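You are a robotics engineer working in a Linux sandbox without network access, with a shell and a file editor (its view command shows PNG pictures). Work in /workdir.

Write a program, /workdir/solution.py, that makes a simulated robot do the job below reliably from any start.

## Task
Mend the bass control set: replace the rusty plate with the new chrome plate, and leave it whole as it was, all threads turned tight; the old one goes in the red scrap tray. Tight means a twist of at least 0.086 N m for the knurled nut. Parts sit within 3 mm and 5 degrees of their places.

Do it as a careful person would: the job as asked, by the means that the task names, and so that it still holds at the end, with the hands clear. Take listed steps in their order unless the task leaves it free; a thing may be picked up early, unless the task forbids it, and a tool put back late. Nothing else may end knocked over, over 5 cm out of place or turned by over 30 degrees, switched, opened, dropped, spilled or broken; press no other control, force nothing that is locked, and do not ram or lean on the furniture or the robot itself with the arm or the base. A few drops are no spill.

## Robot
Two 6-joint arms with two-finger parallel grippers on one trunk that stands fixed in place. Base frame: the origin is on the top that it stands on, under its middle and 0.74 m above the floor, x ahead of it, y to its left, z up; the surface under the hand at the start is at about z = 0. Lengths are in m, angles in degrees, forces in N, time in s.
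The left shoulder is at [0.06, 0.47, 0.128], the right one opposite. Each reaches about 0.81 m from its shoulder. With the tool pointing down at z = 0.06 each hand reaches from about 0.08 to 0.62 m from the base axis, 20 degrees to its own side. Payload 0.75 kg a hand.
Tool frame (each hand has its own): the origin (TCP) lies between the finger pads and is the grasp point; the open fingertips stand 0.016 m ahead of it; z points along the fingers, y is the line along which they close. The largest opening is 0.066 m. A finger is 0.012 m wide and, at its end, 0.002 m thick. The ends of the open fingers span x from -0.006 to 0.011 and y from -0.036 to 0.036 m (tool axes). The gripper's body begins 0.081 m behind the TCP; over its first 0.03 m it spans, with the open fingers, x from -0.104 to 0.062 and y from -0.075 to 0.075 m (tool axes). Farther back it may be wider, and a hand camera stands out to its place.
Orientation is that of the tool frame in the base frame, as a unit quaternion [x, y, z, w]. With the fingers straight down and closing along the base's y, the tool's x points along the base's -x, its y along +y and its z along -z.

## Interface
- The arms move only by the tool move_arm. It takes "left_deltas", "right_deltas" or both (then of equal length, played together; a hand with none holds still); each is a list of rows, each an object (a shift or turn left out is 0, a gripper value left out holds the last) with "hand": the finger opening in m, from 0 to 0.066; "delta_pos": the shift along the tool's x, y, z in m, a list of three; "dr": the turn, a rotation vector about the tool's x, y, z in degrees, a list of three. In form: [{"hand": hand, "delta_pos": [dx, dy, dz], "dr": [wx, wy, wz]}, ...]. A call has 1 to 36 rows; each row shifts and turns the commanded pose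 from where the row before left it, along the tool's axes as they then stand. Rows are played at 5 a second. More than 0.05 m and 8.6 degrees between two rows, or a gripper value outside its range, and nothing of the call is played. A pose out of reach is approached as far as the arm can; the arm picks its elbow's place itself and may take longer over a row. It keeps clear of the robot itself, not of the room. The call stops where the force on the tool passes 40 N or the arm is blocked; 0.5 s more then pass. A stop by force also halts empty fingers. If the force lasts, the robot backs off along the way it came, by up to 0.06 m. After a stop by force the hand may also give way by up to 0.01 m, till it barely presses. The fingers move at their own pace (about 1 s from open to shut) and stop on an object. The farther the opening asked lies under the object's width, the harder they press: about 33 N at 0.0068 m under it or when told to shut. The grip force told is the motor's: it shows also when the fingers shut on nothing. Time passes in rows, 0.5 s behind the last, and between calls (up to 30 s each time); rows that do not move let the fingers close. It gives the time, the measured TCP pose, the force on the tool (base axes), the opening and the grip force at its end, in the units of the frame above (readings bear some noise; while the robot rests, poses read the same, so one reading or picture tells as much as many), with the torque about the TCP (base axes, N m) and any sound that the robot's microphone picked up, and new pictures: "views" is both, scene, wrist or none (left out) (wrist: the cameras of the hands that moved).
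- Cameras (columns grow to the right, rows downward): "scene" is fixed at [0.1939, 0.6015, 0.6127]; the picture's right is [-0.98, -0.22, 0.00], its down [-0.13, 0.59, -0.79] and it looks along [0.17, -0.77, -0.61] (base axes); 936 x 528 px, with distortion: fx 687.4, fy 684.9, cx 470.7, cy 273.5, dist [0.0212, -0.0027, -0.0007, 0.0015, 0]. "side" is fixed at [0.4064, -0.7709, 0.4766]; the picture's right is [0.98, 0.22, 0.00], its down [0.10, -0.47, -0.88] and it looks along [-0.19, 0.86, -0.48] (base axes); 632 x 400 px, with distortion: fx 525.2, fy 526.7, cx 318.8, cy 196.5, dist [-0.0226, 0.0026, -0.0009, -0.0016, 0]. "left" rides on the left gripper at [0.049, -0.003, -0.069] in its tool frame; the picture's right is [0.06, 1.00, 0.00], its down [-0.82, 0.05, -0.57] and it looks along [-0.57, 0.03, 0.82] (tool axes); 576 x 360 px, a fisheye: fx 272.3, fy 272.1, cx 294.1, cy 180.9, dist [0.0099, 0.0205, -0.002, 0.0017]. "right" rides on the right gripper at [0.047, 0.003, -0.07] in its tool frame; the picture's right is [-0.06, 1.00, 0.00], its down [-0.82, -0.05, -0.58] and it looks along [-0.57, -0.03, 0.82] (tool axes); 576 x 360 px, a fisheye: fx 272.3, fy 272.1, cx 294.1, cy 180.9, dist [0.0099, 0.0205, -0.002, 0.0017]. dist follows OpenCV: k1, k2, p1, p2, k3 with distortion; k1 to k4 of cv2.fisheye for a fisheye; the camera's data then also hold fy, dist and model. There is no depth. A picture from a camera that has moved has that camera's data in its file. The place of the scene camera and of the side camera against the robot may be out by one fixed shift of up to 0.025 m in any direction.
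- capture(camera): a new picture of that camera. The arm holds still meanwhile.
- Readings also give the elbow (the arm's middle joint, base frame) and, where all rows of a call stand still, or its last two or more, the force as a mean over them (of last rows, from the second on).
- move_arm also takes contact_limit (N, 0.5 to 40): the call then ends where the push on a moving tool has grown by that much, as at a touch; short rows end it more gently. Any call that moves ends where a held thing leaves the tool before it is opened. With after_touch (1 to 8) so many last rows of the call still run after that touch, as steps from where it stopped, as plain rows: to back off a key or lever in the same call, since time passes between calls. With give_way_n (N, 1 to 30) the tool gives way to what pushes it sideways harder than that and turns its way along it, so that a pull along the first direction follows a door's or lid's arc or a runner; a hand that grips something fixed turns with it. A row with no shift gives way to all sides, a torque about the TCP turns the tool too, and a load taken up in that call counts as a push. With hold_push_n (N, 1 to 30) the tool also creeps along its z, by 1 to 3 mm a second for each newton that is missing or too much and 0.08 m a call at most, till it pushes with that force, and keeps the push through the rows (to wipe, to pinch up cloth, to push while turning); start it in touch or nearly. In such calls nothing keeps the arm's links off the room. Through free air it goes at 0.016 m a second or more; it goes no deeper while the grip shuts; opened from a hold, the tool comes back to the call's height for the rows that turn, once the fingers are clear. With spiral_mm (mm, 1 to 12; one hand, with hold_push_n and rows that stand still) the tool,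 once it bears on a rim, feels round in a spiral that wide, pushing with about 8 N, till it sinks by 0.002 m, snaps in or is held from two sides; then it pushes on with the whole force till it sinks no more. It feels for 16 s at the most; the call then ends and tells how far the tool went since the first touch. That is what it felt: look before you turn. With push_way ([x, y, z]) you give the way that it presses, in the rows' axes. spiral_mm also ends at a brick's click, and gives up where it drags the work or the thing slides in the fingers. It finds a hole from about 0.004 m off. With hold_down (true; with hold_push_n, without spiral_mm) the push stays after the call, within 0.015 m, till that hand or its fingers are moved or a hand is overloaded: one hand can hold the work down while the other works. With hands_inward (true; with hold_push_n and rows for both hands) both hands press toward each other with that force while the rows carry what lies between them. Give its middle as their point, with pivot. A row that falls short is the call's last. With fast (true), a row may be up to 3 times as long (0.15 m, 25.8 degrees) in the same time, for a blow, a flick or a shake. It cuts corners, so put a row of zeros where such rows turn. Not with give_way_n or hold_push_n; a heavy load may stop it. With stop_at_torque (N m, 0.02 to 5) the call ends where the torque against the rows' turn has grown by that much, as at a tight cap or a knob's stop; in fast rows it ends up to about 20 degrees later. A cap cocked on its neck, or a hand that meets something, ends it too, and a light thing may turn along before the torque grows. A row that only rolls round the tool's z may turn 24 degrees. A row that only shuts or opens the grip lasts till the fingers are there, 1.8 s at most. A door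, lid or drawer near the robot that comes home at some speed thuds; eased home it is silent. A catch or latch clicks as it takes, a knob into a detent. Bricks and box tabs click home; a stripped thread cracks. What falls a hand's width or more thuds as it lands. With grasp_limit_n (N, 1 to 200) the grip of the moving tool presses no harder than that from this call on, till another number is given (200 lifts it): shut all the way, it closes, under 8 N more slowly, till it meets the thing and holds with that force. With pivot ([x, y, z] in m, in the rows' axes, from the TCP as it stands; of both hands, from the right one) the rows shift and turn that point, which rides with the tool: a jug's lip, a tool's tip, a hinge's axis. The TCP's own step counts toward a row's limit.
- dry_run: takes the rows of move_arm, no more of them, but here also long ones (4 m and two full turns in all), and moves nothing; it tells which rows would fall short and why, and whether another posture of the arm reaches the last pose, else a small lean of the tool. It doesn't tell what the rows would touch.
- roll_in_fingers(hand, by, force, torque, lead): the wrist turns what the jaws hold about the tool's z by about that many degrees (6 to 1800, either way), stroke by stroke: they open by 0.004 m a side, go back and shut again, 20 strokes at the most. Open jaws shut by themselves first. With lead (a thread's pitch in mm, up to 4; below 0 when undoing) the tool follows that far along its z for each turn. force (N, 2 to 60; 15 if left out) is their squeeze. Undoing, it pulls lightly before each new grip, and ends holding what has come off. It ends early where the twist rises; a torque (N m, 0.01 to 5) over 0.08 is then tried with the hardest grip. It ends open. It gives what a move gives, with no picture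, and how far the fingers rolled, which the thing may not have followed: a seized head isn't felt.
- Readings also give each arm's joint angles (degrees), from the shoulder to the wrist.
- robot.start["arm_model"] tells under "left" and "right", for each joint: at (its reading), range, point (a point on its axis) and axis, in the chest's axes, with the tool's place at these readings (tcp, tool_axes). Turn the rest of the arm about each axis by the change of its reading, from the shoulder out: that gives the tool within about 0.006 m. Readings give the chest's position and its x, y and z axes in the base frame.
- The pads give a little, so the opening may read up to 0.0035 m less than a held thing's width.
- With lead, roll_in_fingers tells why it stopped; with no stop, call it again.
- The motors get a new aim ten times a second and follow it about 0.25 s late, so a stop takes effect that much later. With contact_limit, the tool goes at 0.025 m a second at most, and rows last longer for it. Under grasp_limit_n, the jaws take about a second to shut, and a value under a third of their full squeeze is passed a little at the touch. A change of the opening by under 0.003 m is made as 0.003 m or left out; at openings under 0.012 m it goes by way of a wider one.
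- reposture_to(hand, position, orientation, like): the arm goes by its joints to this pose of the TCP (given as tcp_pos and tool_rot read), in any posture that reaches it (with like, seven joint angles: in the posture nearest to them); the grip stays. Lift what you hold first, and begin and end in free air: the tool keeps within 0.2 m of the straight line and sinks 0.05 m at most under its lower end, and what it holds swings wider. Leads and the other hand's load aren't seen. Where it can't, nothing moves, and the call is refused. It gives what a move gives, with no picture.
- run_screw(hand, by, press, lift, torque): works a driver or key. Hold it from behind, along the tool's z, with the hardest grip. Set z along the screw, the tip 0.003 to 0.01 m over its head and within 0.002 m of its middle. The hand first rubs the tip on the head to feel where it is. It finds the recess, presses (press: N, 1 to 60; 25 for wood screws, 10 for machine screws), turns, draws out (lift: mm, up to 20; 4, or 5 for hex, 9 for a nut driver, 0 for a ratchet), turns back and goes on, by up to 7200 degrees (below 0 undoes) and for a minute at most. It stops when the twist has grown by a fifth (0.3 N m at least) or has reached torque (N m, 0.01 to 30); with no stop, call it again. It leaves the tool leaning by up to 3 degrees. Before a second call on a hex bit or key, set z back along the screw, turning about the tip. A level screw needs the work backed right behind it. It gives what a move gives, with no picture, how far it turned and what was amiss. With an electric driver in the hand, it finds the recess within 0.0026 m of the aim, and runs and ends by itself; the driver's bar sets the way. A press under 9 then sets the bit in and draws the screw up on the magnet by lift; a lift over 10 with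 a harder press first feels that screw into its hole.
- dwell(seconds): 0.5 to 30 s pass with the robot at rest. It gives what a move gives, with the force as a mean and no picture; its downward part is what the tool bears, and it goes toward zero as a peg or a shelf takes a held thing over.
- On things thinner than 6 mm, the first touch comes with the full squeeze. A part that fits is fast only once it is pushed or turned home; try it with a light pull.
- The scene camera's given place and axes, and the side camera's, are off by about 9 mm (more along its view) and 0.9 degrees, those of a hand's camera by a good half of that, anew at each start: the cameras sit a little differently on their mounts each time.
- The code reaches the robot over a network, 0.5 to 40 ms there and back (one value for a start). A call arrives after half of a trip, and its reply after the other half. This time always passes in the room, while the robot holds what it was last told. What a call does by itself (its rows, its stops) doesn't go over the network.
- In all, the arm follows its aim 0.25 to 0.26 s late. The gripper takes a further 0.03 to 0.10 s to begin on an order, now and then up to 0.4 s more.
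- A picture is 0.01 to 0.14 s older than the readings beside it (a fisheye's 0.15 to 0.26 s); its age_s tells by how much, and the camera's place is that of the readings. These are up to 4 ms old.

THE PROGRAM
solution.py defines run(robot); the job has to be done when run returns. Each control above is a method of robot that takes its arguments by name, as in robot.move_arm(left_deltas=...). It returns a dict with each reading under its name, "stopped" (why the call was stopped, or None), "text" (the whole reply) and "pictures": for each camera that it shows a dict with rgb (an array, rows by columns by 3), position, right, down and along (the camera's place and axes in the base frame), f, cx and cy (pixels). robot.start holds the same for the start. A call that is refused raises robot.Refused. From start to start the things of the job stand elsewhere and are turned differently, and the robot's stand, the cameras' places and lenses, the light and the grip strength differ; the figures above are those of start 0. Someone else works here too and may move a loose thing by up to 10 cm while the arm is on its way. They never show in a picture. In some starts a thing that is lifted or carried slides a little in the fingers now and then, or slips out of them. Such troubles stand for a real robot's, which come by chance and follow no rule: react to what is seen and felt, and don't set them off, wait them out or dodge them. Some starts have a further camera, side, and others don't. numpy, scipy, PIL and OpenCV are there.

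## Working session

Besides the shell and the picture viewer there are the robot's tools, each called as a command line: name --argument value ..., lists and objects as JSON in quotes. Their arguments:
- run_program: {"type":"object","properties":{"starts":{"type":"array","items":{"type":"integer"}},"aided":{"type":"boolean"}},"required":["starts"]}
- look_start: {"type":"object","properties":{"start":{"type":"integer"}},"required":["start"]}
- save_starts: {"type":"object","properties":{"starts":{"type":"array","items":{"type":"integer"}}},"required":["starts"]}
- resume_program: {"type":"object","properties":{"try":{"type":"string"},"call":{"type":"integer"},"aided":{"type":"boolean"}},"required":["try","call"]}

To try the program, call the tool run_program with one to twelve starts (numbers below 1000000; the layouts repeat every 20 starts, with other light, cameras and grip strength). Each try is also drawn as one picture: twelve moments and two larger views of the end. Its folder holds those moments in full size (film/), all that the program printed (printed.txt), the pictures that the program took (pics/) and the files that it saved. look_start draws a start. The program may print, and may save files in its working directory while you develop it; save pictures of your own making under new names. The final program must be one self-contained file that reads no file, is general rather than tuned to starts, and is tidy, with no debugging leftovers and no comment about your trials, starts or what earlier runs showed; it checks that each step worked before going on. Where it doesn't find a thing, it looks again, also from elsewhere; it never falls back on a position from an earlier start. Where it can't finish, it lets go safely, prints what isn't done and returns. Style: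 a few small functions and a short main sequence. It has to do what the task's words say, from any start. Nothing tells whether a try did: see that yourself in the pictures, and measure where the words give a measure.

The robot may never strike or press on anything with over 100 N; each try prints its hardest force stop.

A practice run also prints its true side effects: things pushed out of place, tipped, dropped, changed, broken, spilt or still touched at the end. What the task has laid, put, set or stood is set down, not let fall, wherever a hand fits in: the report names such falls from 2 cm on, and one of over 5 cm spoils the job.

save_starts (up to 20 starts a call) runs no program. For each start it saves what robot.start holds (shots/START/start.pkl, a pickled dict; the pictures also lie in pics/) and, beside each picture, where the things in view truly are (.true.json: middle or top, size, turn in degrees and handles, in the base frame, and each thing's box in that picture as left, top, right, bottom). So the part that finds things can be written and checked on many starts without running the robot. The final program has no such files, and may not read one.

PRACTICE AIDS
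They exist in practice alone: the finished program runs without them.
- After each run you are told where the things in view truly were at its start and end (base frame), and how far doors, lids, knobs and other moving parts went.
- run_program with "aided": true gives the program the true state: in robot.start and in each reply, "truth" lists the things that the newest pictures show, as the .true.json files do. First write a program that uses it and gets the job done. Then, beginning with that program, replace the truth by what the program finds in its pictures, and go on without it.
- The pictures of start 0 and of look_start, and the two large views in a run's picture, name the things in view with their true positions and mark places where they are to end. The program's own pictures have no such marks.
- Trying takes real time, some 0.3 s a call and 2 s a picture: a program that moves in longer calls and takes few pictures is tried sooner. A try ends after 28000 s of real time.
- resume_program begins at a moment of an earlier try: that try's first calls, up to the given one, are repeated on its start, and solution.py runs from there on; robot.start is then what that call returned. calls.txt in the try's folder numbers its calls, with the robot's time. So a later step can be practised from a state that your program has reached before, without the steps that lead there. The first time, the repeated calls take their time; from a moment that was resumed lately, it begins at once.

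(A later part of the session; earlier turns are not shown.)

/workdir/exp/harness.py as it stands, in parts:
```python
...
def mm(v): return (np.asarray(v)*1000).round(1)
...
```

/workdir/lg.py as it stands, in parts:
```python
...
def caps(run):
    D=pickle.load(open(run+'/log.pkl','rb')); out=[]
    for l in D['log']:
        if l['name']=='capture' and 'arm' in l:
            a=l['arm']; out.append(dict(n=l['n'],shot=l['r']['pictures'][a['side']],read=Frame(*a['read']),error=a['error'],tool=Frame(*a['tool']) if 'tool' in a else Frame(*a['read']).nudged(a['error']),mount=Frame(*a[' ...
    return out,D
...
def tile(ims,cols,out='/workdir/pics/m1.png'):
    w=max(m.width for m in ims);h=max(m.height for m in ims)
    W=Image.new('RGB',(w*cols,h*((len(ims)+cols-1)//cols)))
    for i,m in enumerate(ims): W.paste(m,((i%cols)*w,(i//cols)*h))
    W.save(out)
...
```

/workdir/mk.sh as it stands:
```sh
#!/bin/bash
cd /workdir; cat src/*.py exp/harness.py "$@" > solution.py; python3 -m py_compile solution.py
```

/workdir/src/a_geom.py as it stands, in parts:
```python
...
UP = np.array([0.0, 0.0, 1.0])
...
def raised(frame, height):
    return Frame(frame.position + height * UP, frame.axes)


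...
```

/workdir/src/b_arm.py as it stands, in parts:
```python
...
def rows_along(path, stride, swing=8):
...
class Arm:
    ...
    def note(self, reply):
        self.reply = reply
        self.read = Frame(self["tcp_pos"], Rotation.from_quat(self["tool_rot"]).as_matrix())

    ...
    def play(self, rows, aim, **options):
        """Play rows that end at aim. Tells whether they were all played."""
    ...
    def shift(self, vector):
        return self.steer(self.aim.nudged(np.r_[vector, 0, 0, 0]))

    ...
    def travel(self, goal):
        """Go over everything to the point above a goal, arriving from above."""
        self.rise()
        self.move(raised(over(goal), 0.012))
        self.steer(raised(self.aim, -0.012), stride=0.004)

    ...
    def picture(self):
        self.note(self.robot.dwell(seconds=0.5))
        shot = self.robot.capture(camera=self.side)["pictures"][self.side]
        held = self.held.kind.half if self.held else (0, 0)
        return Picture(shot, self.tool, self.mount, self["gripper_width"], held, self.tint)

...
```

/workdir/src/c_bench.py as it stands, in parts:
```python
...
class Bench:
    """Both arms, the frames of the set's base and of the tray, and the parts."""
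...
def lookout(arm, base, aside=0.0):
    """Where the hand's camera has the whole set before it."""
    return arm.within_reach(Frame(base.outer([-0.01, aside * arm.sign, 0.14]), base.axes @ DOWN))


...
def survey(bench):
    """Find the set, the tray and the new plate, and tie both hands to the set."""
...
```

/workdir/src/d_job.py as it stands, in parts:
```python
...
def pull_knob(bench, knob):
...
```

run_program --starts '[42,43,44,45,46,47,48,49,50,51,52,53]'

```text
start 42: the program ran to its end; ended at 2098 s after 2168 calls; force stops 0; side effects: none; picture: runs/039_start42/film.png
truly, at the start (base frame, m): chrome plate middle [0.242, 0.136, 0.019], turned -10.0 degrees; knurled nut middle [0.366, 0.112, 0.039], turned -90.0 degrees; dome knob middle [0.366, 0.112, 0.053], turned -90.0 degrees; knurled nut middle [0.366, 0.06, 0.039], turned -90.0 degrees; dome knob middle [0.366, 0.06, 0.053], turned -90.0 degrees; knurled nut middle [0.366, 0.008, 0.039], turned -90.0 degrees; dome knob middle [0.366, 0.008, 0.053], turned -90.0 degrees; rusty plate middle [0.366, 0.06, 0.035], turned -90.0 degrees; red scrap tray top [0.34, -0.152, 0.004], turned -96.0 degrees; plate rest middle [0.242, 0.136, 0.009], turned -100.0 degrees; scrap tray middle [0.34, -0.152, 0.014], turned -96.0 degrees; leaflet middle [0.588, 0.034, 0.133], turned -89.0 degrees; ferrite bar middle [0.296, -0.38, 0.018], turned -90.0 degrees; keeper bar middle [0.351, -0.38, 0.018], turned -90.0 degrees; ribbed board middle [0.351, -0.38, 0.007], turned -90.0 degrees; keeper bar middle [0.406, -0.38, 0.018], turned -90.0 degrees
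truly, at the end (base frame, m): chrome plate middle [0.366, 0.06, 0.035], turned -90.0 degrees; knurled nut middle [0.366, 0.112, 0.039], turned 118.0 degrees; dome knob middle [0.366, 0.112, 0.053], turned -92.0 degrees; knurled nut middle [0.366, 0.06, 0.039], turned 93.0 degrees; dome knob middle [0.366, 0.06, 0.053], turned -91.0 degrees; knurled nut middle [0.366, 0.008, 0.039], turned 156.0 degrees; dome knob middle [0.366, 0.008, 0.053], turned -91.0 degrees; rusty plate middle [0.34, -0.158, 0.005], turned 172.0 degrees; red scrap tray top [0.341, -0.155, 0.004], turned -96.0 degrees; ferrite bar middle [0.296, -0.38, 0.018], turned -90.0 degrees; keeper bar middle [0.351, -0.38, 0.018], turned -90.0 degrees; ribbed board middle [0.351, -0.38, 0.007], turned -90.0 degrees; keeper bar middle [0.406, -0.38, 0.018], turned -90.0 degrees; pickup base middle [0.291, -0.56, 0.023], turned -90.0 degrees; pickup shell middle [0.411, -0.56, 0.011], turned -90.0 degrees; plate rest middle [0.242, 0.137, 0.009], turned -100.0 degrees
The chrome plate is fitted, its nuts are tight, the knobs are on and the rusty plate is in the tray.
calls 2168 real 1202

start 43: the program ran to its end; ended at 2104 s after 2137 calls; force stops 0; side effects: none; picture: runs/039_start43/film.png
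truly, at the start (base frame, m): chrome plate middle [0.34, 0.235, 0.019], turned -22.0 degrees; knurled nut middle [0.316, 0.062, 0.039], turned -90.0 degrees; dome knob middle [0.316, 0.062, 0.053], turned -90.0 degrees; knurled nut middle [0.316, 0.01, 0.039], turned -90.0 degrees; dome knob middle [0.316, 0.01, 0.053], turned -90.0 degrees; knurled nut middle [0.316, -0.042, 0.039], turned -90.0 degrees; dome knob middle [0.316, -0.042, 0.053], turned -90.0 degrees; rusty plate middle [0.316, 0.01, 0.035], turned -90.0 degrees; red scrap tray top [0.361, -0.218, 0.004], turned -111.0 degrees; plate rest middle [0.34, 0.235, 0.009], turned -112.0 degrees; scrap tray middle [0.361, -0.218, 0.014], turned -111.0 degrees; leaflet middle [0.562, 0.09, 0.133], turned -93.0 degrees; keeper bar middle [0.356, -0.43, 0.018], turned -90.0 degrees; keeper bar middle [0.301, -0.43, 0.018], turned -90.0 degrees; ribbed board middle [0.301, -0.43, 0.007], turned -90.0 degrees; ferrite bar middle [0.246, -0.43, 0.018], turned -90.0 degrees
truly, at the end (base frame, m): chrome plate middle [0.316, 0.01, 0.035], turned -91.0 degrees; knurled nut middle [0.316, 0.062, 0.039], turned 160.0 degrees; dome knob middle [0.316, 0.062, 0.053], turned -90.0 degrees; knurled nut middle [0.316, 0.01, 0.039], turned 135.0 degrees; dome knob middle [0.316, 0.01, 0.053], turned -91.0 degrees; knurled nut middle [0.316, -0.042, 0.039], turned 134.0 degrees; dome knob middle [0.316, -0.042, 0.053], turned -91.0 degrees; rusty plate middle [0.362, -0.219, 0.005], turned 158.0 degrees; red scrap tray top [0.361, -0.22, 0.004], turned -111.0 degrees; ferrite bar middle [0.246, -0.43, 0.018], turned -90.0 degrees; keeper bar middle [0.301, -0.43, 0.018], turned -90.0 degrees; ribbed board middle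 [0.301, -0.43, 0.007], turned -90.0 degrees; keeper bar middle [0.356, -0.43, 0.018], turned -90.0 degrees; plate rest middle [0.34, 0.235, 0.009], turned -112.0 degrees; scrap tray middle [0.361, -0.22, 0.014], turned -111.0 degrees; pickup base middle [0.241, -0.61, 0.023], turned -90.0 degrees
The chrome plate is fitted, its nuts are tight, the knobs are on and the rusty plate is in the tray.
calls 2137 real 1191

start 44: the program ran to its end; ended at 1943 s after 2128 calls; force stops 0; side effects: none; picture: runs/039_start44/film.png
truly, at the start (base frame, m): chrome plate middle [0.296, 0.291, 0.019], turned -29.0 degrees; knurled nut middle [0.266, 0.112, 0.039], turned -90.0 degrees; dome knob middle [0.266, 0.112, 0.053], turned -90.0 degrees; knurled nut middle [0.266, 0.06, 0.039], turned -90.0 degrees; dome knob middle [0.266, 0.06, 0.053], turned -90.0 degrees; knurled nut middle [0.266, 0.008, 0.039], turned -90.0 degrees; dome knob middle [0.266, 0.008, 0.053], turned -90.0 degrees; rusty plate middle [0.266, 0.06, 0.035], turned -90.0 degrees; red scrap tray top [0.298, -0.105, 0.004], turned 82.0 degrees; scrap tray middle [0.298, -0.105, 0.014], turned 82.0 degrees; plate rest middle [0.296, 0.291, 0.009], turned -119.0 degrees; leaflet middle [0.549, 0.128, 0.133], turned -90.0 degrees; keeper bar middle [0.306, -0.38, 0.018], turned -90.0 degrees; keeper bar middle [0.251, -0.38, 0.018], turned -90.0 degrees; ribbed board middle [0.251, -0.38, 0.007], turned -90.0 degrees; ferrite bar middle [0.196, -0.38, 0.018], turned -90.0 degrees
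truly, at the end (base frame, m): chrome plate middle [0.266, 0.061, 0.035], turned -90.0 degrees; knurled nut middle [0.266, 0.112, 0.039], turned 30.0 degrees; dome knob middle [0.266, 0.112, 0.053], turned -90.0 degrees; knurled nut middle [0.266, 0.06, 0.039], turned 156.0 degrees; dome knob middle [0.266, 0.06, 0.053], turned -90.0 degrees; knurled nut middle [0.266, 0.008, 0.039], turned 153.0 degrees; dome knob middle [0.266, 0.008, 0.053], turned -90.0 degrees; rusty plate middle [0.292, -0.099, 0.005], turned 175.0 degrees; red scrap tray top [0.298, -0.106, 0.004], turned 82.0 degrees; keeper bar middle [0.251, -0.38, 0.018], turned -90.0 degrees; ferrite bar middle [0.196, -0.38, 0.018], turned -90.0 degrees; keeper bar middle [0.306, -0.38, 0.018], turned -90.0 degrees; ribbed board middle [0.251, -0.38, 0.007], turned -90.0 degrees; plate rest middle [0.296, 0.291, 0.009], turned -119.0 degrees; pickup base middle [0.191, -0.56, 0.023], turned -90.0 degrees; pickup shell middle [0.311, -0.56, 0.011], turned -90.0 degrees
The chrome plate is fitted, its nuts are tight, the knobs are on and the rusty plate is in the tray.
calls 2128 real 1150

start 45: the program ran to its end; ended at 2020 s after 2115 calls; force stops 0; side effects: none; picture: runs/039_start45/film.png
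truly, at the start (base frame, m): chrome plate middle [0.319, 0.135, 0.019], turned -33.0 degrees; knurled nut middle [0.266, 0.012, 0.039], turned -90.0 degrees; dome knob middle [0.266, 0.012, 0.053], turned -90.0 degrees; knurled nut middle [0.266, -0.04, 0.039], turned -90.0 degrees; dome knob middle [0.266, -0.04, 0.053], turned -90.0 degrees; knurled nut middle [0.266, -0.092, 0.039], turned -90.0 degrees; dome knob middle [0.266, -0.092, 0.053], turned -90.0 degrees; rusty plate middle [0.266, -0.04, 0.035], turned -90.0 degrees; red scrap tray top [0.226, -0.277, 0.004], turned -87.0 degrees; plate rest middle [0.319, 0.135, 0.009], turned -123.0 degrees; leaflet middle [0.529, -0.047, 0.133], turned -86.0 degrees; scrap tray middle [0.226, -0.277, 0.014], turned -87.0 degrees; keeper bar middle [0.306, -0.48, 0.018], turned -90.0 degrees; keeper bar middle [0.251, -0.48, 0.018], turned -90.0 degrees; ribbed board middle [0.251, -0.48, 0.007], turned -90.0 degrees; ferrite bar middle [0.196, -0.48, 0.018], turned -90.0 degrees
truly, at the end (base frame, m): chrome plate middle [0.266, -0.039, 0.035], turned -91.0 degrees; knurled nut middle [0.266, 0.012, 0.039], turned -113.0 degrees; dome knob middle [0.266, 0.012, 0.053], turned -90.0 degrees; knurled nut middle [0.266, -0.04, 0.039], turned 149.0 degrees; dome knob middle [0.266, -0.04, 0.053], turned -89.0 degrees; knurled nut middle [0.266, -0.092, 0.039], turned 138.0 degrees; dome knob middle [0.266, -0.092, 0.053], turned -90.0 degrees; rusty plate middle [0.227, -0.273, 0.005], turned -177.0 degrees; red scrap tray top [0.227, -0.275, 0.004], turned -87.0 degrees; keeper bar middle [0.251, -0.48, 0.018], turned -90.0 degrees; ferrite bar middle [0.196, -0.48, 0.018], turned -90.0 degrees; scrap tray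 middle [0.227, -0.275, 0.014], turned -87.0 degrees; keeper bar middle [0.306, -0.48, 0.018], turned -90.0 degrees; ribbed board middle [0.251, -0.48, 0.007], turned -90.0 degrees; plate rest middle [0.319, 0.135, 0.009], turned -123.0 degrees; pickup base middle [0.191, -0.66, 0.023], turned -90.0 degrees
The chrome plate is fitted, its nuts are tight, the knobs are on and the rusty plate is in the tray.
calls 2115 real 1210

start 46: the program ran to its end; ended at 2036 s after 2100 calls; force stops 0; side effects: none; picture: runs/039_start46/film.png
truly, at the start (base frame, m): chrome plate middle [0.331, 0.147, 0.019], turned -19.0 degrees; knurled nut middle [0.316, 0.012, 0.039], turned -90.0 degrees; dome knob middle [0.316, 0.012, 0.053], turned -90.0 degrees; knurled nut middle [0.316, -0.04, 0.039], turned -90.0 degrees; dome knob middle [0.316, -0.04, 0.053], turned -90.0 degrees; knurled nut middle [0.316, -0.092, 0.039], turned -90.0 degrees; dome knob middle [0.316, -0.092, 0.053], turned -90.0 degrees; rusty plate middle [0.316, -0.04, 0.035], turned -90.0 degrees; red scrap tray top [0.292, -0.256, 0.004], turned -88.0 degrees; plate rest middle [0.331, 0.147, 0.009], turned -109.0 degrees; scrap tray middle [0.292, -0.256, 0.014], turned -88.0 degrees; leaflet middle [0.598, -0.103, 0.133], turned -91.0 degrees; keeper bar middle [0.356, -0.48, 0.018], turned -90.0 degrees; keeper bar middle [0.301, -0.48, 0.018], turned -90.0 degrees; ribbed board middle [0.301, -0.48, 0.007], turned -90.0 degrees; ferrite bar middle [0.246, -0.48, 0.018], turned -90.0 degrees
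truly, at the end (base frame, m): chrome plate middle [0.316, -0.039, 0.035], turned -90.0 degrees; knurled nut middle [0.316, 0.012, 0.039], turned 141.0 degrees; dome knob middle [0.316, 0.012, 0.053], turned -91.0 degrees; knurled nut middle [0.316, -0.04, 0.039], turned 137.0 degrees; dome knob middle [0.316, -0.04, 0.053], turned -90.0 degrees; knurled nut middle [0.316, -0.092, 0.039], turned 141.0 degrees; dome knob middle [0.316, -0.092, 0.053], turned -90.0 degrees; rusty plate middle [0.294, -0.256, 0.005], turned -177.0 degrees; red scrap tray top [0.293, -0.259, 0.004], turned -88.0 degrees; ferrite bar middle [0.246, -0.48, 0.018], turned -90.0 degrees; keeper bar middle [0.301, -0.48, 0.018], turned -90.0 degrees; ribbed board middle [0.301, -0.48, 0.007], turned -90.0 degrees; scrap tray middle [0.293, -0.259, 0.014], turned -88.0 degrees; keeper bar middle [0.356, -0.48, 0.018], turned -90.0 degrees; plate rest middle [0.331, 0.148, 0.009], turned -109.0 degrees; pickup base middle [0.241, -0.66, 0.023], turned -90.0 degrees
The chrome plate is fitted, its nuts are tight, the knobs are on and the rusty plate is in the tray.
calls 2100 real 1177

start 47: the program ran to its end; ended at 2122 s after 2230 calls; force stops 0; side effects: none; picture: runs/039_start47/film.png
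truly, at the start (base frame, m): chrome plate middle [0.222, 0.254, 0.019], turned 7.0 degrees; knurled nut middle [0.266, 0.112, 0.039], turned -90.0 degrees; dome knob middle [0.266, 0.112, 0.053], turned -90.0 degrees; knurled nut middle [0.266, 0.06, 0.039], turned -90.0 degrees; dome knob middle [0.266, 0.06, 0.053], turned -90.0 degrees; knurled nut middle [0.266, 0.008, 0.039], turned -90.0 degrees; dome knob middle [0.266, 0.008, 0.053], turned -90.0 degrees; rusty plate middle [0.266, 0.06, 0.035], turned -90.0 degrees; red scrap tray top [0.156, -0.04, 0.004], turned -166.0 degrees; leaflet middle [0.522, -0.043, 0.133], turned -97.0 degrees; scrap tray middle [0.156, -0.04, 0.014], turned -166.0 degrees; plate rest middle [0.222, 0.254, 0.009], turned -83.0 degrees; keeper bar middle [0.306, -0.38, 0.018], turned -90.0 degrees; keeper bar middle [0.251, -0.38, 0.018], turned -90.0 degrees; ribbed board middle [0.251, -0.38, 0.007], turned -90.0 degrees; ferrite bar middle [0.196, -0.38, 0.018], turned -90.0 degrees
truly, at the end (base frame, m): chrome plate middle [0.266, 0.06, 0.035], turned -90.0 degrees; knurled nut middle [0.266, 0.112, 0.039], turned 160.0 degrees; dome knob middle [0.266, 0.112, 0.053], turned -90.0 degrees; knurled nut middle [0.266, 0.06, 0.039], turned 157.0 degrees; dome knob middle [0.266, 0.06, 0.053], turned -91.0 degrees; knurled nut middle [0.266, 0.008, 0.039], turned 146.0 degrees; dome knob middle [0.266, 0.008, 0.053], turned -90.0 degrees; rusty plate middle [0.156, -0.04, 0.005], turned -74.0 degrees; red scrap tray top [0.155, -0.04, 0.004], turned -166.0 degrees; keeper bar middle [0.251, -0.38, 0.018], turned -90.0 degrees; ferrite bar middle [0.196, -0.38, 0.018], turned -90.0 degrees; keeper bar middle [0.306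, -0.38, 0.018], turned -90.0 degrees; ribbed board middle [0.251, -0.38, 0.007], turned -90.0 degrees; plate rest middle [0.222, 0.254, 0.009], turned -83.0 degrees; pickup base middle [0.191, -0.56, 0.023], turned -90.0 degrees; pickup shell middle [0.311, -0.56, 0.011], turned -90.0 degrees
The chrome plate is fitted, its nuts are tight, the knobs are on and the rusty plate is in the tray.
calls 2230 real 1243

start 48: the program ran to its end; ended at 2110 s after 2175 calls; force stops 0; side effects: none; picture: runs/039_start48/film.png
truly, at the start (base frame, m): chrome plate middle [0.244, 0.131, 0.019], turned 15.0 degrees; knurled nut middle [0.366, 0.112, 0.039], turned -90.0 degrees; dome knob middle [0.366, 0.112, 0.053], turned -90.0 degrees; knurled nut middle [0.366, 0.06, 0.039], turned -90.0 degrees; dome knob middle [0.366, 0.06, 0.053], turned -90.0 degrees; knurled nut middle [0.366, 0.008, 0.039], turned -90.0 degrees; dome knob middle [0.366, 0.008, 0.053], turned -90.0 degrees; rusty plate middle [0.366, 0.06, 0.035], turned -90.0 degrees; red scrap tray top [0.282, -0.167, 0.004], turned -58.0 degrees; plate rest middle [0.244, 0.131, 0.009], turned -75.0 degrees; scrap tray middle [0.282, -0.167, 0.014], turned -58.0 degrees; leaflet middle [0.631, 0.032, 0.133], turned -86.0 degrees; ferrite bar middle [0.296, -0.38, 0.018], turned -90.0 degrees; keeper bar middle [0.351, -0.38, 0.018], turned -90.0 degrees; ribbed board middle [0.351, -0.38, 0.007], turned -90.0 degrees; keeper bar middle [0.406, -0.38, 0.018], turned -90.0 degrees
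truly, at the end (base frame, m): chrome plate middle [0.366, 0.061, 0.035], turned -90.0 degrees; knurled nut middle [0.366, 0.112, 0.039], turned 118.0 degrees; dome knob middle [0.366, 0.112, 0.053], turned -90.0 degrees; knurled nut middle [0.366, 0.06, 0.039], turned 138.0 degrees; dome knob middle [0.366, 0.06, 0.053], turned -91.0 degrees; knurled nut middle [0.366, 0.008, 0.039], turned -139.0 degrees; dome knob middle [0.366, 0.008, 0.053], turned -90.0 degrees; rusty plate middle [0.286, -0.165, 0.005], turned 33.0 degrees; red scrap tray top [0.283, -0.166, 0.004], turned -58.0 degrees; ferrite bar middle [0.296, -0.38, 0.018], turned -90.0 degrees; keeper bar middle [0.351, -0.38, 0.018], turned -90.0 degrees; ribbed board middle [0.351, -0.38, 0.007], turned -90.0 degrees; keeper bar middle [0.406, -0.38, 0.018], turned -90.0 degrees; pickup base middle [0.291, -0.56, 0.023], turned -90.0 degrees; scrap tray middle [0.283, -0.166, 0.014], turned -58.0 degrees; pickup shell middle [0.411, -0.56, 0.011], turned -90.0 degrees
The chrome plate is fitted, its nuts are tight, the knobs are on and the rusty plate is in the tray.
calls 2175 real 1223

start 49: the program ran to its end; ended at 2135 s after 2184 calls; force stops 0; side effects: none; picture: runs/039_start49/film.png
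truly, at the start (base frame, m): chrome plate middle [0.267, 0.197, 0.019], turned 3.0 degrees; knurled nut middle [0.366, 0.112, 0.039], turned -90.0 degrees; dome knob middle [0.366, 0.112, 0.053], turned -90.0 degrees; knurled nut middle [0.366, 0.06, 0.039], turned -90.0 degrees; dome knob middle [0.366, 0.06, 0.053], turned -90.0 degrees; knurled nut middle [0.366, 0.008, 0.039], turned -90.0 degrees; dome knob middle [0.366, 0.008, 0.053], turned -90.0 degrees; rusty plate middle [0.366, 0.06, 0.035], turned -90.0 degrees; red scrap tray top [0.255, -0.15, 0.004], turned -95.0 degrees; plate rest middle [0.267, 0.197, 0.009], turned -87.0 degrees; scrap tray middle [0.255, -0.15, 0.014], turned -95.0 degrees; leaflet middle [0.623, 0.012, 0.133], turned -84.0 degrees; keeper bar middle [0.351, -0.38, 0.018], turned -90.0 degrees; ferrite bar middle [0.296, -0.38, 0.018], turned -90.0 degrees; keeper bar middle [0.406, -0.38, 0.018], turned -90.0 degrees; ribbed board middle [0.351, -0.38, 0.007], turned -90.0 degrees
truly, at the end (base frame, m): chrome plate middle [0.366, 0.06, 0.035], turned -89.0 degrees; knurled nut middle [0.366, 0.112, 0.039], turned 76.0 degrees; dome knob middle [0.366, 0.112, 0.053], turned -90.0 degrees; knurled nut middle [0.366, 0.06, 0.039], turned 167.0 degrees; dome knob middle [0.366, 0.06, 0.053], turned -90.0 degrees; knurled nut middle [0.366, 0.008, 0.039], turned -65.0 degrees; dome knob middle [0.366, 0.008, 0.053], turned -90.0 degrees; rusty plate middle [0.254, -0.15, 0.005], turned 175.0 degrees; red scrap tray top [0.255, -0.152, 0.004], turned -95.0 degrees; ferrite bar middle [0.296, -0.38, 0.018], turned -90.0 degrees; keeper bar middle [0.351, -0.38, 0.018], turned -90.0 degrees; ribbed board middle [0.351,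 -0.38, 0.007], turned -90.0 degrees; keeper bar middle [0.406, -0.38, 0.018], turned -90.0 degrees; pickup base middle [0.291, -0.56, 0.023], turned -90.0 degrees; plate rest middle [0.267, 0.198, 0.009], turned -87.0 degrees; pickup shell middle [0.411, -0.56, 0.011], turned -90.0 degrees
The chrome plate is fitted, its nuts are tight, the knobs are on and the rusty plate is in the tray.
calls 2184 real 1220

start 50: the program ran to its end; ended at 2043 s after 2146 calls; force stops 0; side effects: none; picture: runs/039_start50/film.png
truly, at the start (base frame, m): chrome plate middle [0.345, 0.151, 0.019], turned -5.0 degrees; knurled nut middle [0.366, 0.012, 0.039], turned -90.0 degrees; dome knob middle [0.366, 0.012, 0.053], turned -90.0 degrees; knurled nut middle [0.366, -0.04, 0.039], turned -90.0 degrees; dome knob middle [0.366, -0.04, 0.053], turned -90.0 degrees; knurled nut middle [0.366, -0.092, 0.039], turned -90.0 degrees; dome knob middle [0.366, -0.092, 0.053], turned -90.0 degrees; rusty plate middle [0.366, -0.04, 0.035], turned -90.0 degrees; red scrap tray top [0.294, -0.248, 0.004], turned -100.0 degrees; plate rest middle [0.345, 0.151, 0.009], turned -95.0 degrees; scrap tray middle [0.294, -0.248, 0.014], turned -100.0 degrees; leaflet middle [0.609, 0.017, 0.133], turned -84.0 degrees; keeper bar middle [0.351, -0.48, 0.018], turned -90.0 degrees; ferrite bar middle [0.296, -0.48, 0.018], turned -90.0 degrees; keeper bar middle [0.406, -0.48, 0.018], turned -90.0 degrees; ribbed board middle [0.351, -0.48, 0.007], turned -90.0 degrees
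truly, at the end (base frame, m): chrome plate middle [0.366, -0.039, 0.035], turned -90.0 degrees; knurled nut middle [0.366, 0.012, 0.039], turned 135.0 degrees; dome knob middle [0.366, 0.012, 0.053], turned -89.0 degrees; knurled nut middle [0.366, -0.04, 0.039], turned 140.0 degrees; dome knob middle [0.366, -0.04, 0.053], turned -89.0 degrees; knurled nut middle [0.366, -0.092, 0.039], turned 129.0 degrees; dome knob middle [0.366, -0.092, 0.053], turned -90.0 degrees; rusty plate middle [0.293, -0.241, 0.005], turned 173.0 degrees; red scrap tray top [0.294, -0.248, 0.004], turned -100.0 degrees; ferrite bar middle [0.296, -0.48, 0.018], turned -90.0 degrees; keeper bar middle [0.351, -0.48, 0.018], turned -90.0 degrees; scrap tray middle [0.294, -0.248, 0.014], turned -100.0 degrees; ribbed board middle [0.351, -0.48, 0.007], turned -90.0 degrees; keeper bar middle [0.406, -0.48, 0.018], turned -90.0 degrees; plate rest middle [0.345, 0.151, 0.009], turned -95.0 degrees; pickup base middle [0.291, -0.66, 0.023], turned -90.0 degrees
The chrome plate is fitted, its nuts are tight, the knobs are on and the rusty plate is in the tray.
calls 2146 real 1218

start 51: the program ran to its end; ended at 2063 s after 2188 calls; force stops 0; side effects: none; picture: runs/039_start51/film.png
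truly, at the start (base frame, m): chrome plate middle [0.228, 0.195, 0.019], turned 38.0 degrees; knurled nut middle [0.316, 0.062, 0.039], turned -90.0 degrees; dome knob middle [0.316, 0.062, 0.053], turned -90.0 degrees; knurled nut middle [0.316, 0.01, 0.039], turned -90.0 degrees; dome knob middle [0.316, 0.01, 0.053], turned -90.0 degrees; knurled nut middle [0.316, -0.042, 0.039], turned -90.0 degrees; dome knob middle [0.316, -0.042, 0.053], turned -90.0 degrees; rusty plate middle [0.316, 0.01, 0.035], turned -90.0 degrees; red scrap tray top [0.306, -0.162, 0.004], turned -81.0 degrees; scrap tray middle [0.306, -0.162, 0.014], turned -81.0 degrees; plate rest middle [0.228, 0.195, 0.009], turned -52.0 degrees; leaflet middle [0.542, 0.091, 0.133], turned -94.0 degrees; keeper bar middle [0.356, -0.43, 0.018], turned -90.0 degrees; keeper bar middle [0.301, -0.43, 0.018], turned -90.0 degrees; ribbed board middle [0.301, -0.43, 0.007], turned -90.0 degrees; ferrite bar middle [0.246, -0.43, 0.018], turned -90.0 degrees
truly, at the end (base frame, m): chrome plate middle [0.316, 0.011, 0.035], turned 90.0 degrees; knurled nut middle [0.316, 0.062, 0.039], turned 162.0 degrees; dome knob middle [0.316, 0.062, 0.053], turned -91.0 degrees; knurled nut middle [0.316, 0.01, 0.039], turned -111.0 degrees; dome knob middle [0.316, 0.01, 0.053], turned -90.0 degrees; knurled nut middle [0.316, -0.042, 0.039], turned 136.0 degrees; dome knob middle [0.316, -0.042, 0.053], turned -90.0 degrees; rusty plate middle [0.305, -0.16, 0.005], turned -171.0 degrees; red scrap tray top [0.306, -0.162, 0.004], turned -81.0 degrees; ferrite bar middle [0.246, -0.43, 0.018], turned -90.0 degrees; keeper bar middle [0.301, -0.43, 0.018], turned -90.0 degrees; ribbed board middle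 [0.301, -0.43, 0.007], turned -90.0 degrees; keeper bar middle [0.356, -0.43, 0.018], turned -90.0 degrees; plate rest middle [0.228, 0.195, 0.009], turned -52.0 degrees; pickup base middle [0.241, -0.61, 0.023], turned -90.0 degrees; scrap tray middle [0.306, -0.162, 0.014], turned -81.0 degrees
The chrome plate is fitted, its nuts are tight, the knobs are on and the rusty plate is in the tray.
calls 2188 real 1200

start 52: the program ran to its end; ended at 2095 s after 2139 calls; force stops 0; side effects: none; picture: runs/039_start52/film.png
truly, at the start (base frame, m): chrome plate middle [0.283, 0.27, 0.019], turned 22.0 degrees; knurled nut middle [0.366, 0.162, 0.039], turned -90.0 degrees; dome knob middle [0.366, 0.162, 0.053], turned -90.0 degrees; knurled nut middle [0.366, 0.11, 0.039], turned -90.0 degrees; dome knob middle [0.366, 0.11, 0.053], turned -90.0 degrees; knurled nut middle [0.366, 0.058, 0.039], turned -90.0 degrees; dome knob middle [0.366, 0.058, 0.053], turned -90.0 degrees; rusty plate middle [0.366, 0.11, 0.035], turned -90.0 degrees; red scrap tray top [0.461, 0.08, 0.004], turned 170.0 degrees; plate rest middle [0.283, 0.27, 0.009], turned -68.0 degrees; scrap tray middle [0.461, 0.08, 0.014], turned 170.0 degrees; ferrite bar middle [0.296, -0.33, 0.018], turned -90.0 degrees; keeper bar middle [0.351, -0.33, 0.018], turned -90.0 degrees; ribbed board middle [0.351, -0.33, 0.007], turned -90.0 degrees; leaflet middle [0.636, 0.106, 0.133], turned -90.0 degrees; keeper bar middle [0.406, -0.33, 0.018], turned -90.0 degrees
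truly, at the end (base frame, m): chrome plate middle [0.366, 0.111, 0.035], turned -90.0 degrees; knurled nut middle [0.366, 0.162, 0.039], turned 130.0 degrees; dome knob middle [0.366, 0.162, 0.053], turned -90.0 degrees; knurled nut middle [0.366, 0.11, 0.039], turned 170.0 degrees; dome knob middle [0.366, 0.11, 0.053], turned -90.0 degrees; knurled nut middle [0.366, 0.058, 0.039], turned 167.0 degrees; dome knob middle [0.366, 0.058, 0.053], turned -91.0 degrees; rusty plate middle [0.463, 0.077, 0.005], turned -99.0 degrees; red scrap tray top [0.462, 0.079, 0.004], turned 170.0 degrees; ferrite bar middle [0.296, -0.33, 0.018], turned -90.0 degrees; keeper bar middle [0.351, -0.33, 0.018], turned -90.0 degrees; pickup base middle [0.291, -0.51, 0.023], turned -90.0 degrees; plate rest middle [0.283, 0.27, 0.009], turned -68.0 degrees; ribbed board middle [0.351, -0.33, 0.007], turned -90.0 degrees; keeper bar middle [0.406, -0.33, 0.018], turned -90.0 degrees; pickup shell middle [0.411, -0.51, 0.011], turned -90.0 degrees
The chrome plate is fitted, its nuts are tight, the knobs are on and the rusty plate is in the tray.
calls 2139 real 1213

start 53: the program ran to its end; ended at 2019 s after 2177 calls; force stops 0; side effects: none; picture: runs/039_start53/film.png
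truly, at the start (base frame, m): chrome plate middle [0.414, 0.293, 0.019], turned 24.0 degrees; knurled nut middle [0.366, 0.112, 0.039], turned -90.0 degrees; dome knob middle [0.366, 0.112, 0.053], turned -90.0 degrees; knurled nut middle [0.366, 0.06, 0.039], turned -90.0 degrees; dome knob middle [0.366, 0.06, 0.053], turned -90.0 degrees; knurled nut middle [0.366, 0.008, 0.039], turned -90.0 degrees; dome knob middle [0.366, 0.008, 0.053], turned -90.0 degrees; rusty plate middle [0.366, 0.06, 0.035], turned -90.0 degrees; red scrap tray top [0.369, -0.138, 0.004], turned -58.0 degrees; scrap tray middle [0.369, -0.138, 0.014], turned -58.0 degrees; plate rest middle [0.414, 0.293, 0.009], turned -66.0 degrees; keeper bar middle [0.351, -0.38, 0.018], turned -90.0 degrees; ferrite bar middle [0.296, -0.38, 0.018], turned -90.0 degrees; leaflet middle [0.632, 0.099, 0.133], turned -91.0 degrees; keeper bar middle [0.406, -0.38, 0.018], turned -90.0 degrees; ribbed board middle [0.351, -0.38, 0.007], turned -90.0 degrees
truly, at the end (base frame, m): chrome plate middle [0.366, 0.061, 0.035], turned -90.0 degrees; knurled nut middle [0.366, 0.112, 0.039], turned 117.0 degrees; dome knob middle [0.366, 0.112, 0.053], turned -91.0 degrees; knurled nut middle [0.366, 0.06, 0.039], turned 113.0 degrees; dome knob middle [0.366, 0.06, 0.053], turned -91.0 degrees; knurled nut middle [0.366, 0.008, 0.039], turned 163.0 degrees; dome knob middle [0.366, 0.008, 0.053], turned -92.0 degrees; rusty plate middle [0.365, -0.132, 0.005], turned 35.0 degrees; red scrap tray top [0.369, -0.136, 0.004], turned -58.0 degrees; ferrite bar middle [0.296, -0.38, 0.018], turned -90.0 degrees; keeper bar middle [0.351, -0.38, 0.018], turned -90.0 degrees; ribbed board middle [0.351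, -0.38, 0.007], turned -90.0 degrees; keeper bar middle [0.406, -0.38, 0.018], turned -90.0 degrees; pickup base middle [0.291, -0.56, 0.023], turned -90.0 degrees; plate rest middle [0.414, 0.293, 0.009], turned -66.0 degrees; pickup shell middle [0.411, -0.56, 0.011], turned -90.0 degrees
The chrome plate is fitted, its nuts are tight, the knobs are on and the rusty plate is in the tray.
calls 2177 real 1191
```

```bash
cd /workdir && grep -n "!!\|>> search" runs/03[89]_*/trace.txt | cut -c1-150; grep -n -A14 ">> pick_up_plate" runs/039_start51/trace.txt | cut -c1-170; python3 - <<'E'
from lg import *
C,D=caps('runs/039_start51')
import re
n=[int(l.split()[0]) for l in open('runs/039_start51/trace.txt') if '>> pick_up_plate' in l][0]
cs=[c for c in C if c['n']>n][:3]
ims=[Image.fromarray(c['shot']['rgb']).resize((864,540),Image.BICUBIC) for c in (cs[0],cs[2])]
s=Image.fromarray(D['start']['pictures']['scene']['rgb'])
ims.append(s.crop((250,180,682,450)).resize((864,540),Image.BICUBIC))
ims.append(s.crop((0,0,432,270)).resize((864,540),Image.BICUBIC))
tile(ims,2)
E
```

```text
runs/038_start40/trace.txt:574:2234       >> search
runs/039_start52/trace.txt:22:  68   >> search
204: 887   >> pick_up_plate chrome plate8.8
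205- 887     >> choose_plate_grip
206- 894     >> hover
207- 899       find chrome plate r30 [231.1 192.8   0. ] [  0.    0.  -53.5] d [ 4. -4.] s 0.91
208- 902     fit_outline [ 0.7 -0.1  0.7] [-1.1  0.   1.2] d [ 0.7 -0.1  0.7 -1.1  0.   1.2] q 0.86
209- 914     glide True miss [-0.2 -0.6  0.6 -0.3 -0.2 -0.1] l tip [230.7 192.8  42.3] F [-0. -0.  4.] w 45.7
210- 916     fit_outline [-0.3 -0.2  0.8] [ 0.5  0.  -0.4] d [-0.3 -0.2  0.8  0.5  0.  -0.4] q 0.95
211- 926     glide True miss [ 0.5 -0.3 -0.   0.2 -0.4 -0.2] l tip [231.8 193.   12.6] F [-1. -1.  4.] w 45.7
212- 931     grasp True l tip [232.  193.2  12. ] F [ 0. -2. -1.] w 30.9
213- 940     glide True miss [-0.4  1.8 -0.1  1.   0.3  0.5] l tip [231.5 195.3  26.9] F [ 0. -1. -5.] w 30.9
214- 942     fit_outline [2.7 0.  8.3] [-0.5 -0.8 90.1] d [-0.3  0.  -0.7  0.2 -0.8  0.2] q 0.88
215- 942   >> seat_chrome_plate chrome plate8.8
216- 945     >> approach
217- 949       fit_base [14 32 40] d [-0.1 -0.2  0.1  0.   0.1  0. ]
218- 949       correct l [ 0.5 -0.4  2.2 -1.1  2.3  0.1 -0.2]
```

View /workdir/pics/m1.png

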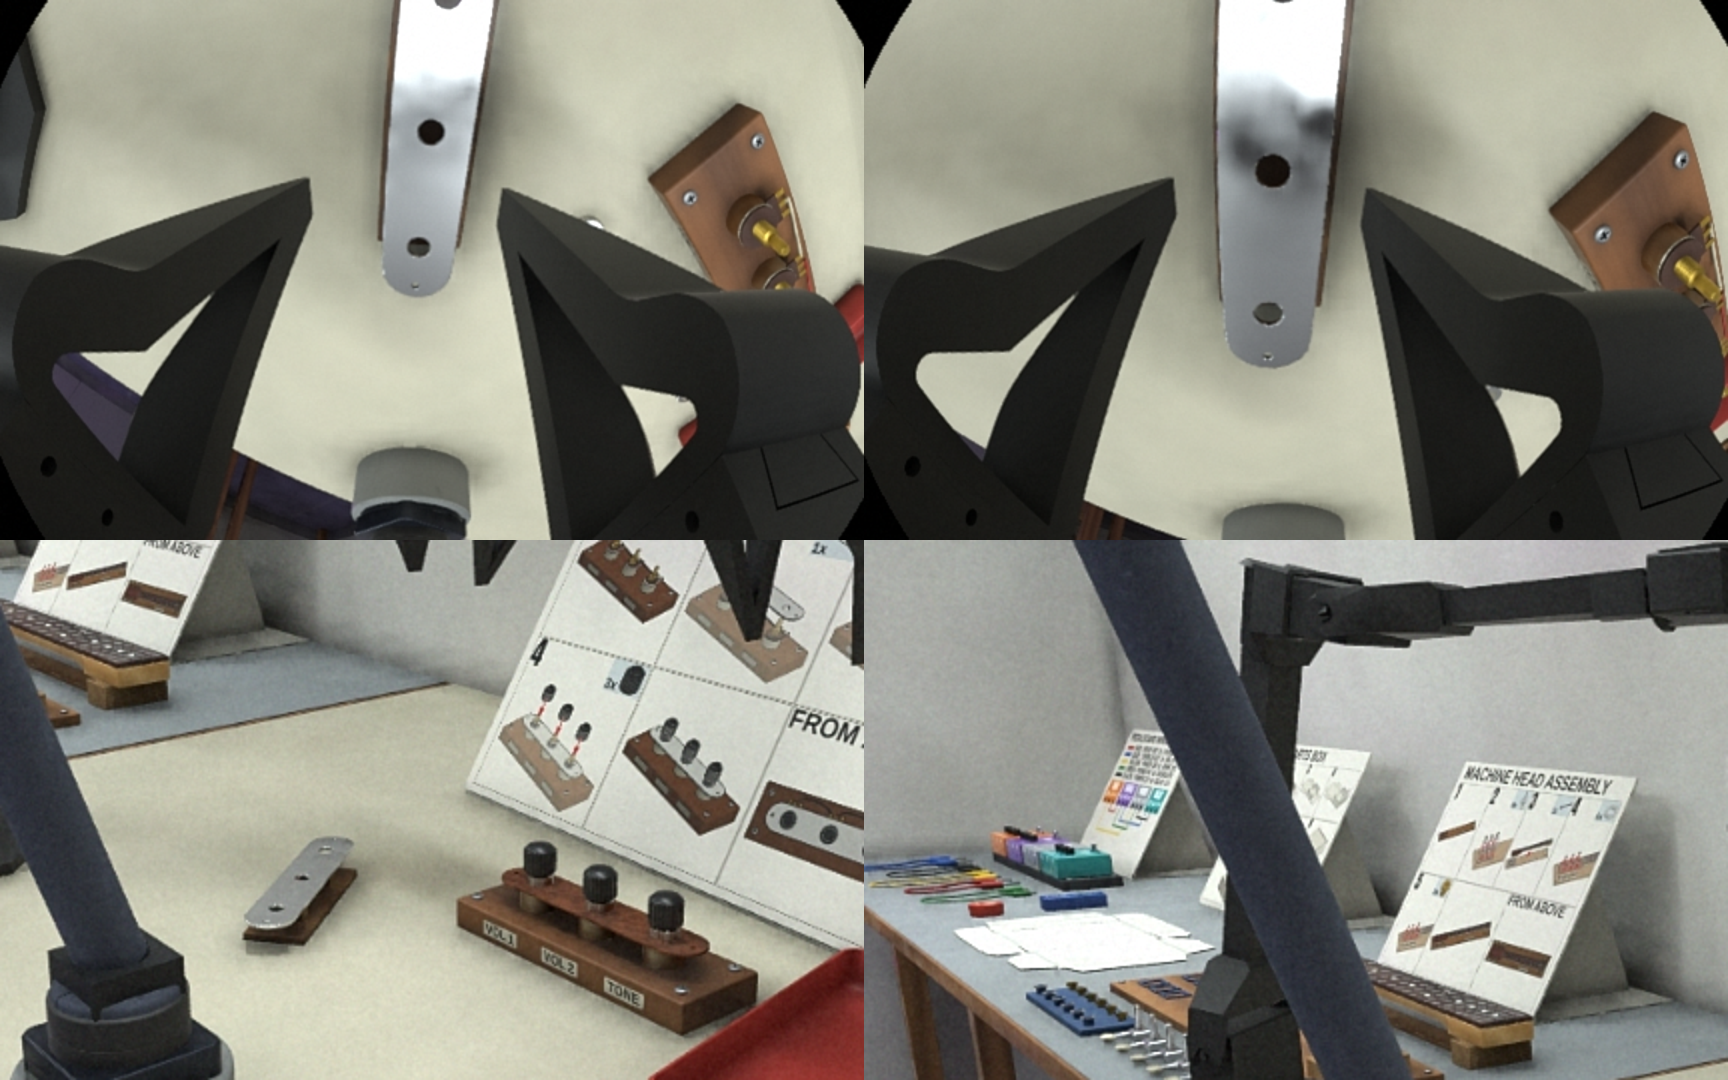

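```bash
cd /workdir && cp -r src old/src_039 && cat > exp/drop1.py <<'E'

def tell(robot,arm,name,near):
    arm.note(robot.dwell(seconds=2))
    T=robot.capture(camera='scene')['truth']+robot.capture(camera=arm.side)['truth']
    seen={tuple(t['centre']):t for t in T if t['name']==name}
    return [(mm(np.array(c)-near.position*[1,1,0]).round().tolist(),mm(t['size']).round().tolist()) for c,t in seen.items()]
def drop(arm,height):
    start=arm.aim; end=raised(start,max(height,0.001))
    rows=rows_along([start,end],0.015); rows[-1]['hand']=arm['gripper_width']+0.006
    arm.held=None
    arm.play(rows+[{},{}],end); arm.shift(0.04*UP)
def main(robot):
    bench=Bench(robot); survey(bench); rng=np.random.default_rng(int(abs(robot.start['left_tcp_pos'][0])*1e5))
    print([t for t in robot.start['truth'] if t['name']=='dome knob'][:1] if rng.random()<0.3 else '')
    for knob in bench.knobs:
        pull_knob(bench,knob); h=rng.uniform(0.008,0.045); drop(bench.arm,h)
        print(round(h*1e3+16),tell(robot,bench.arm,'dome knob',bench.base))
    bench.arm.travel(lookout(bench.arm,bench.base)); bench.arm.picture()
E
./mk.sh exp/drop1.py
```

```text
(no output)
```

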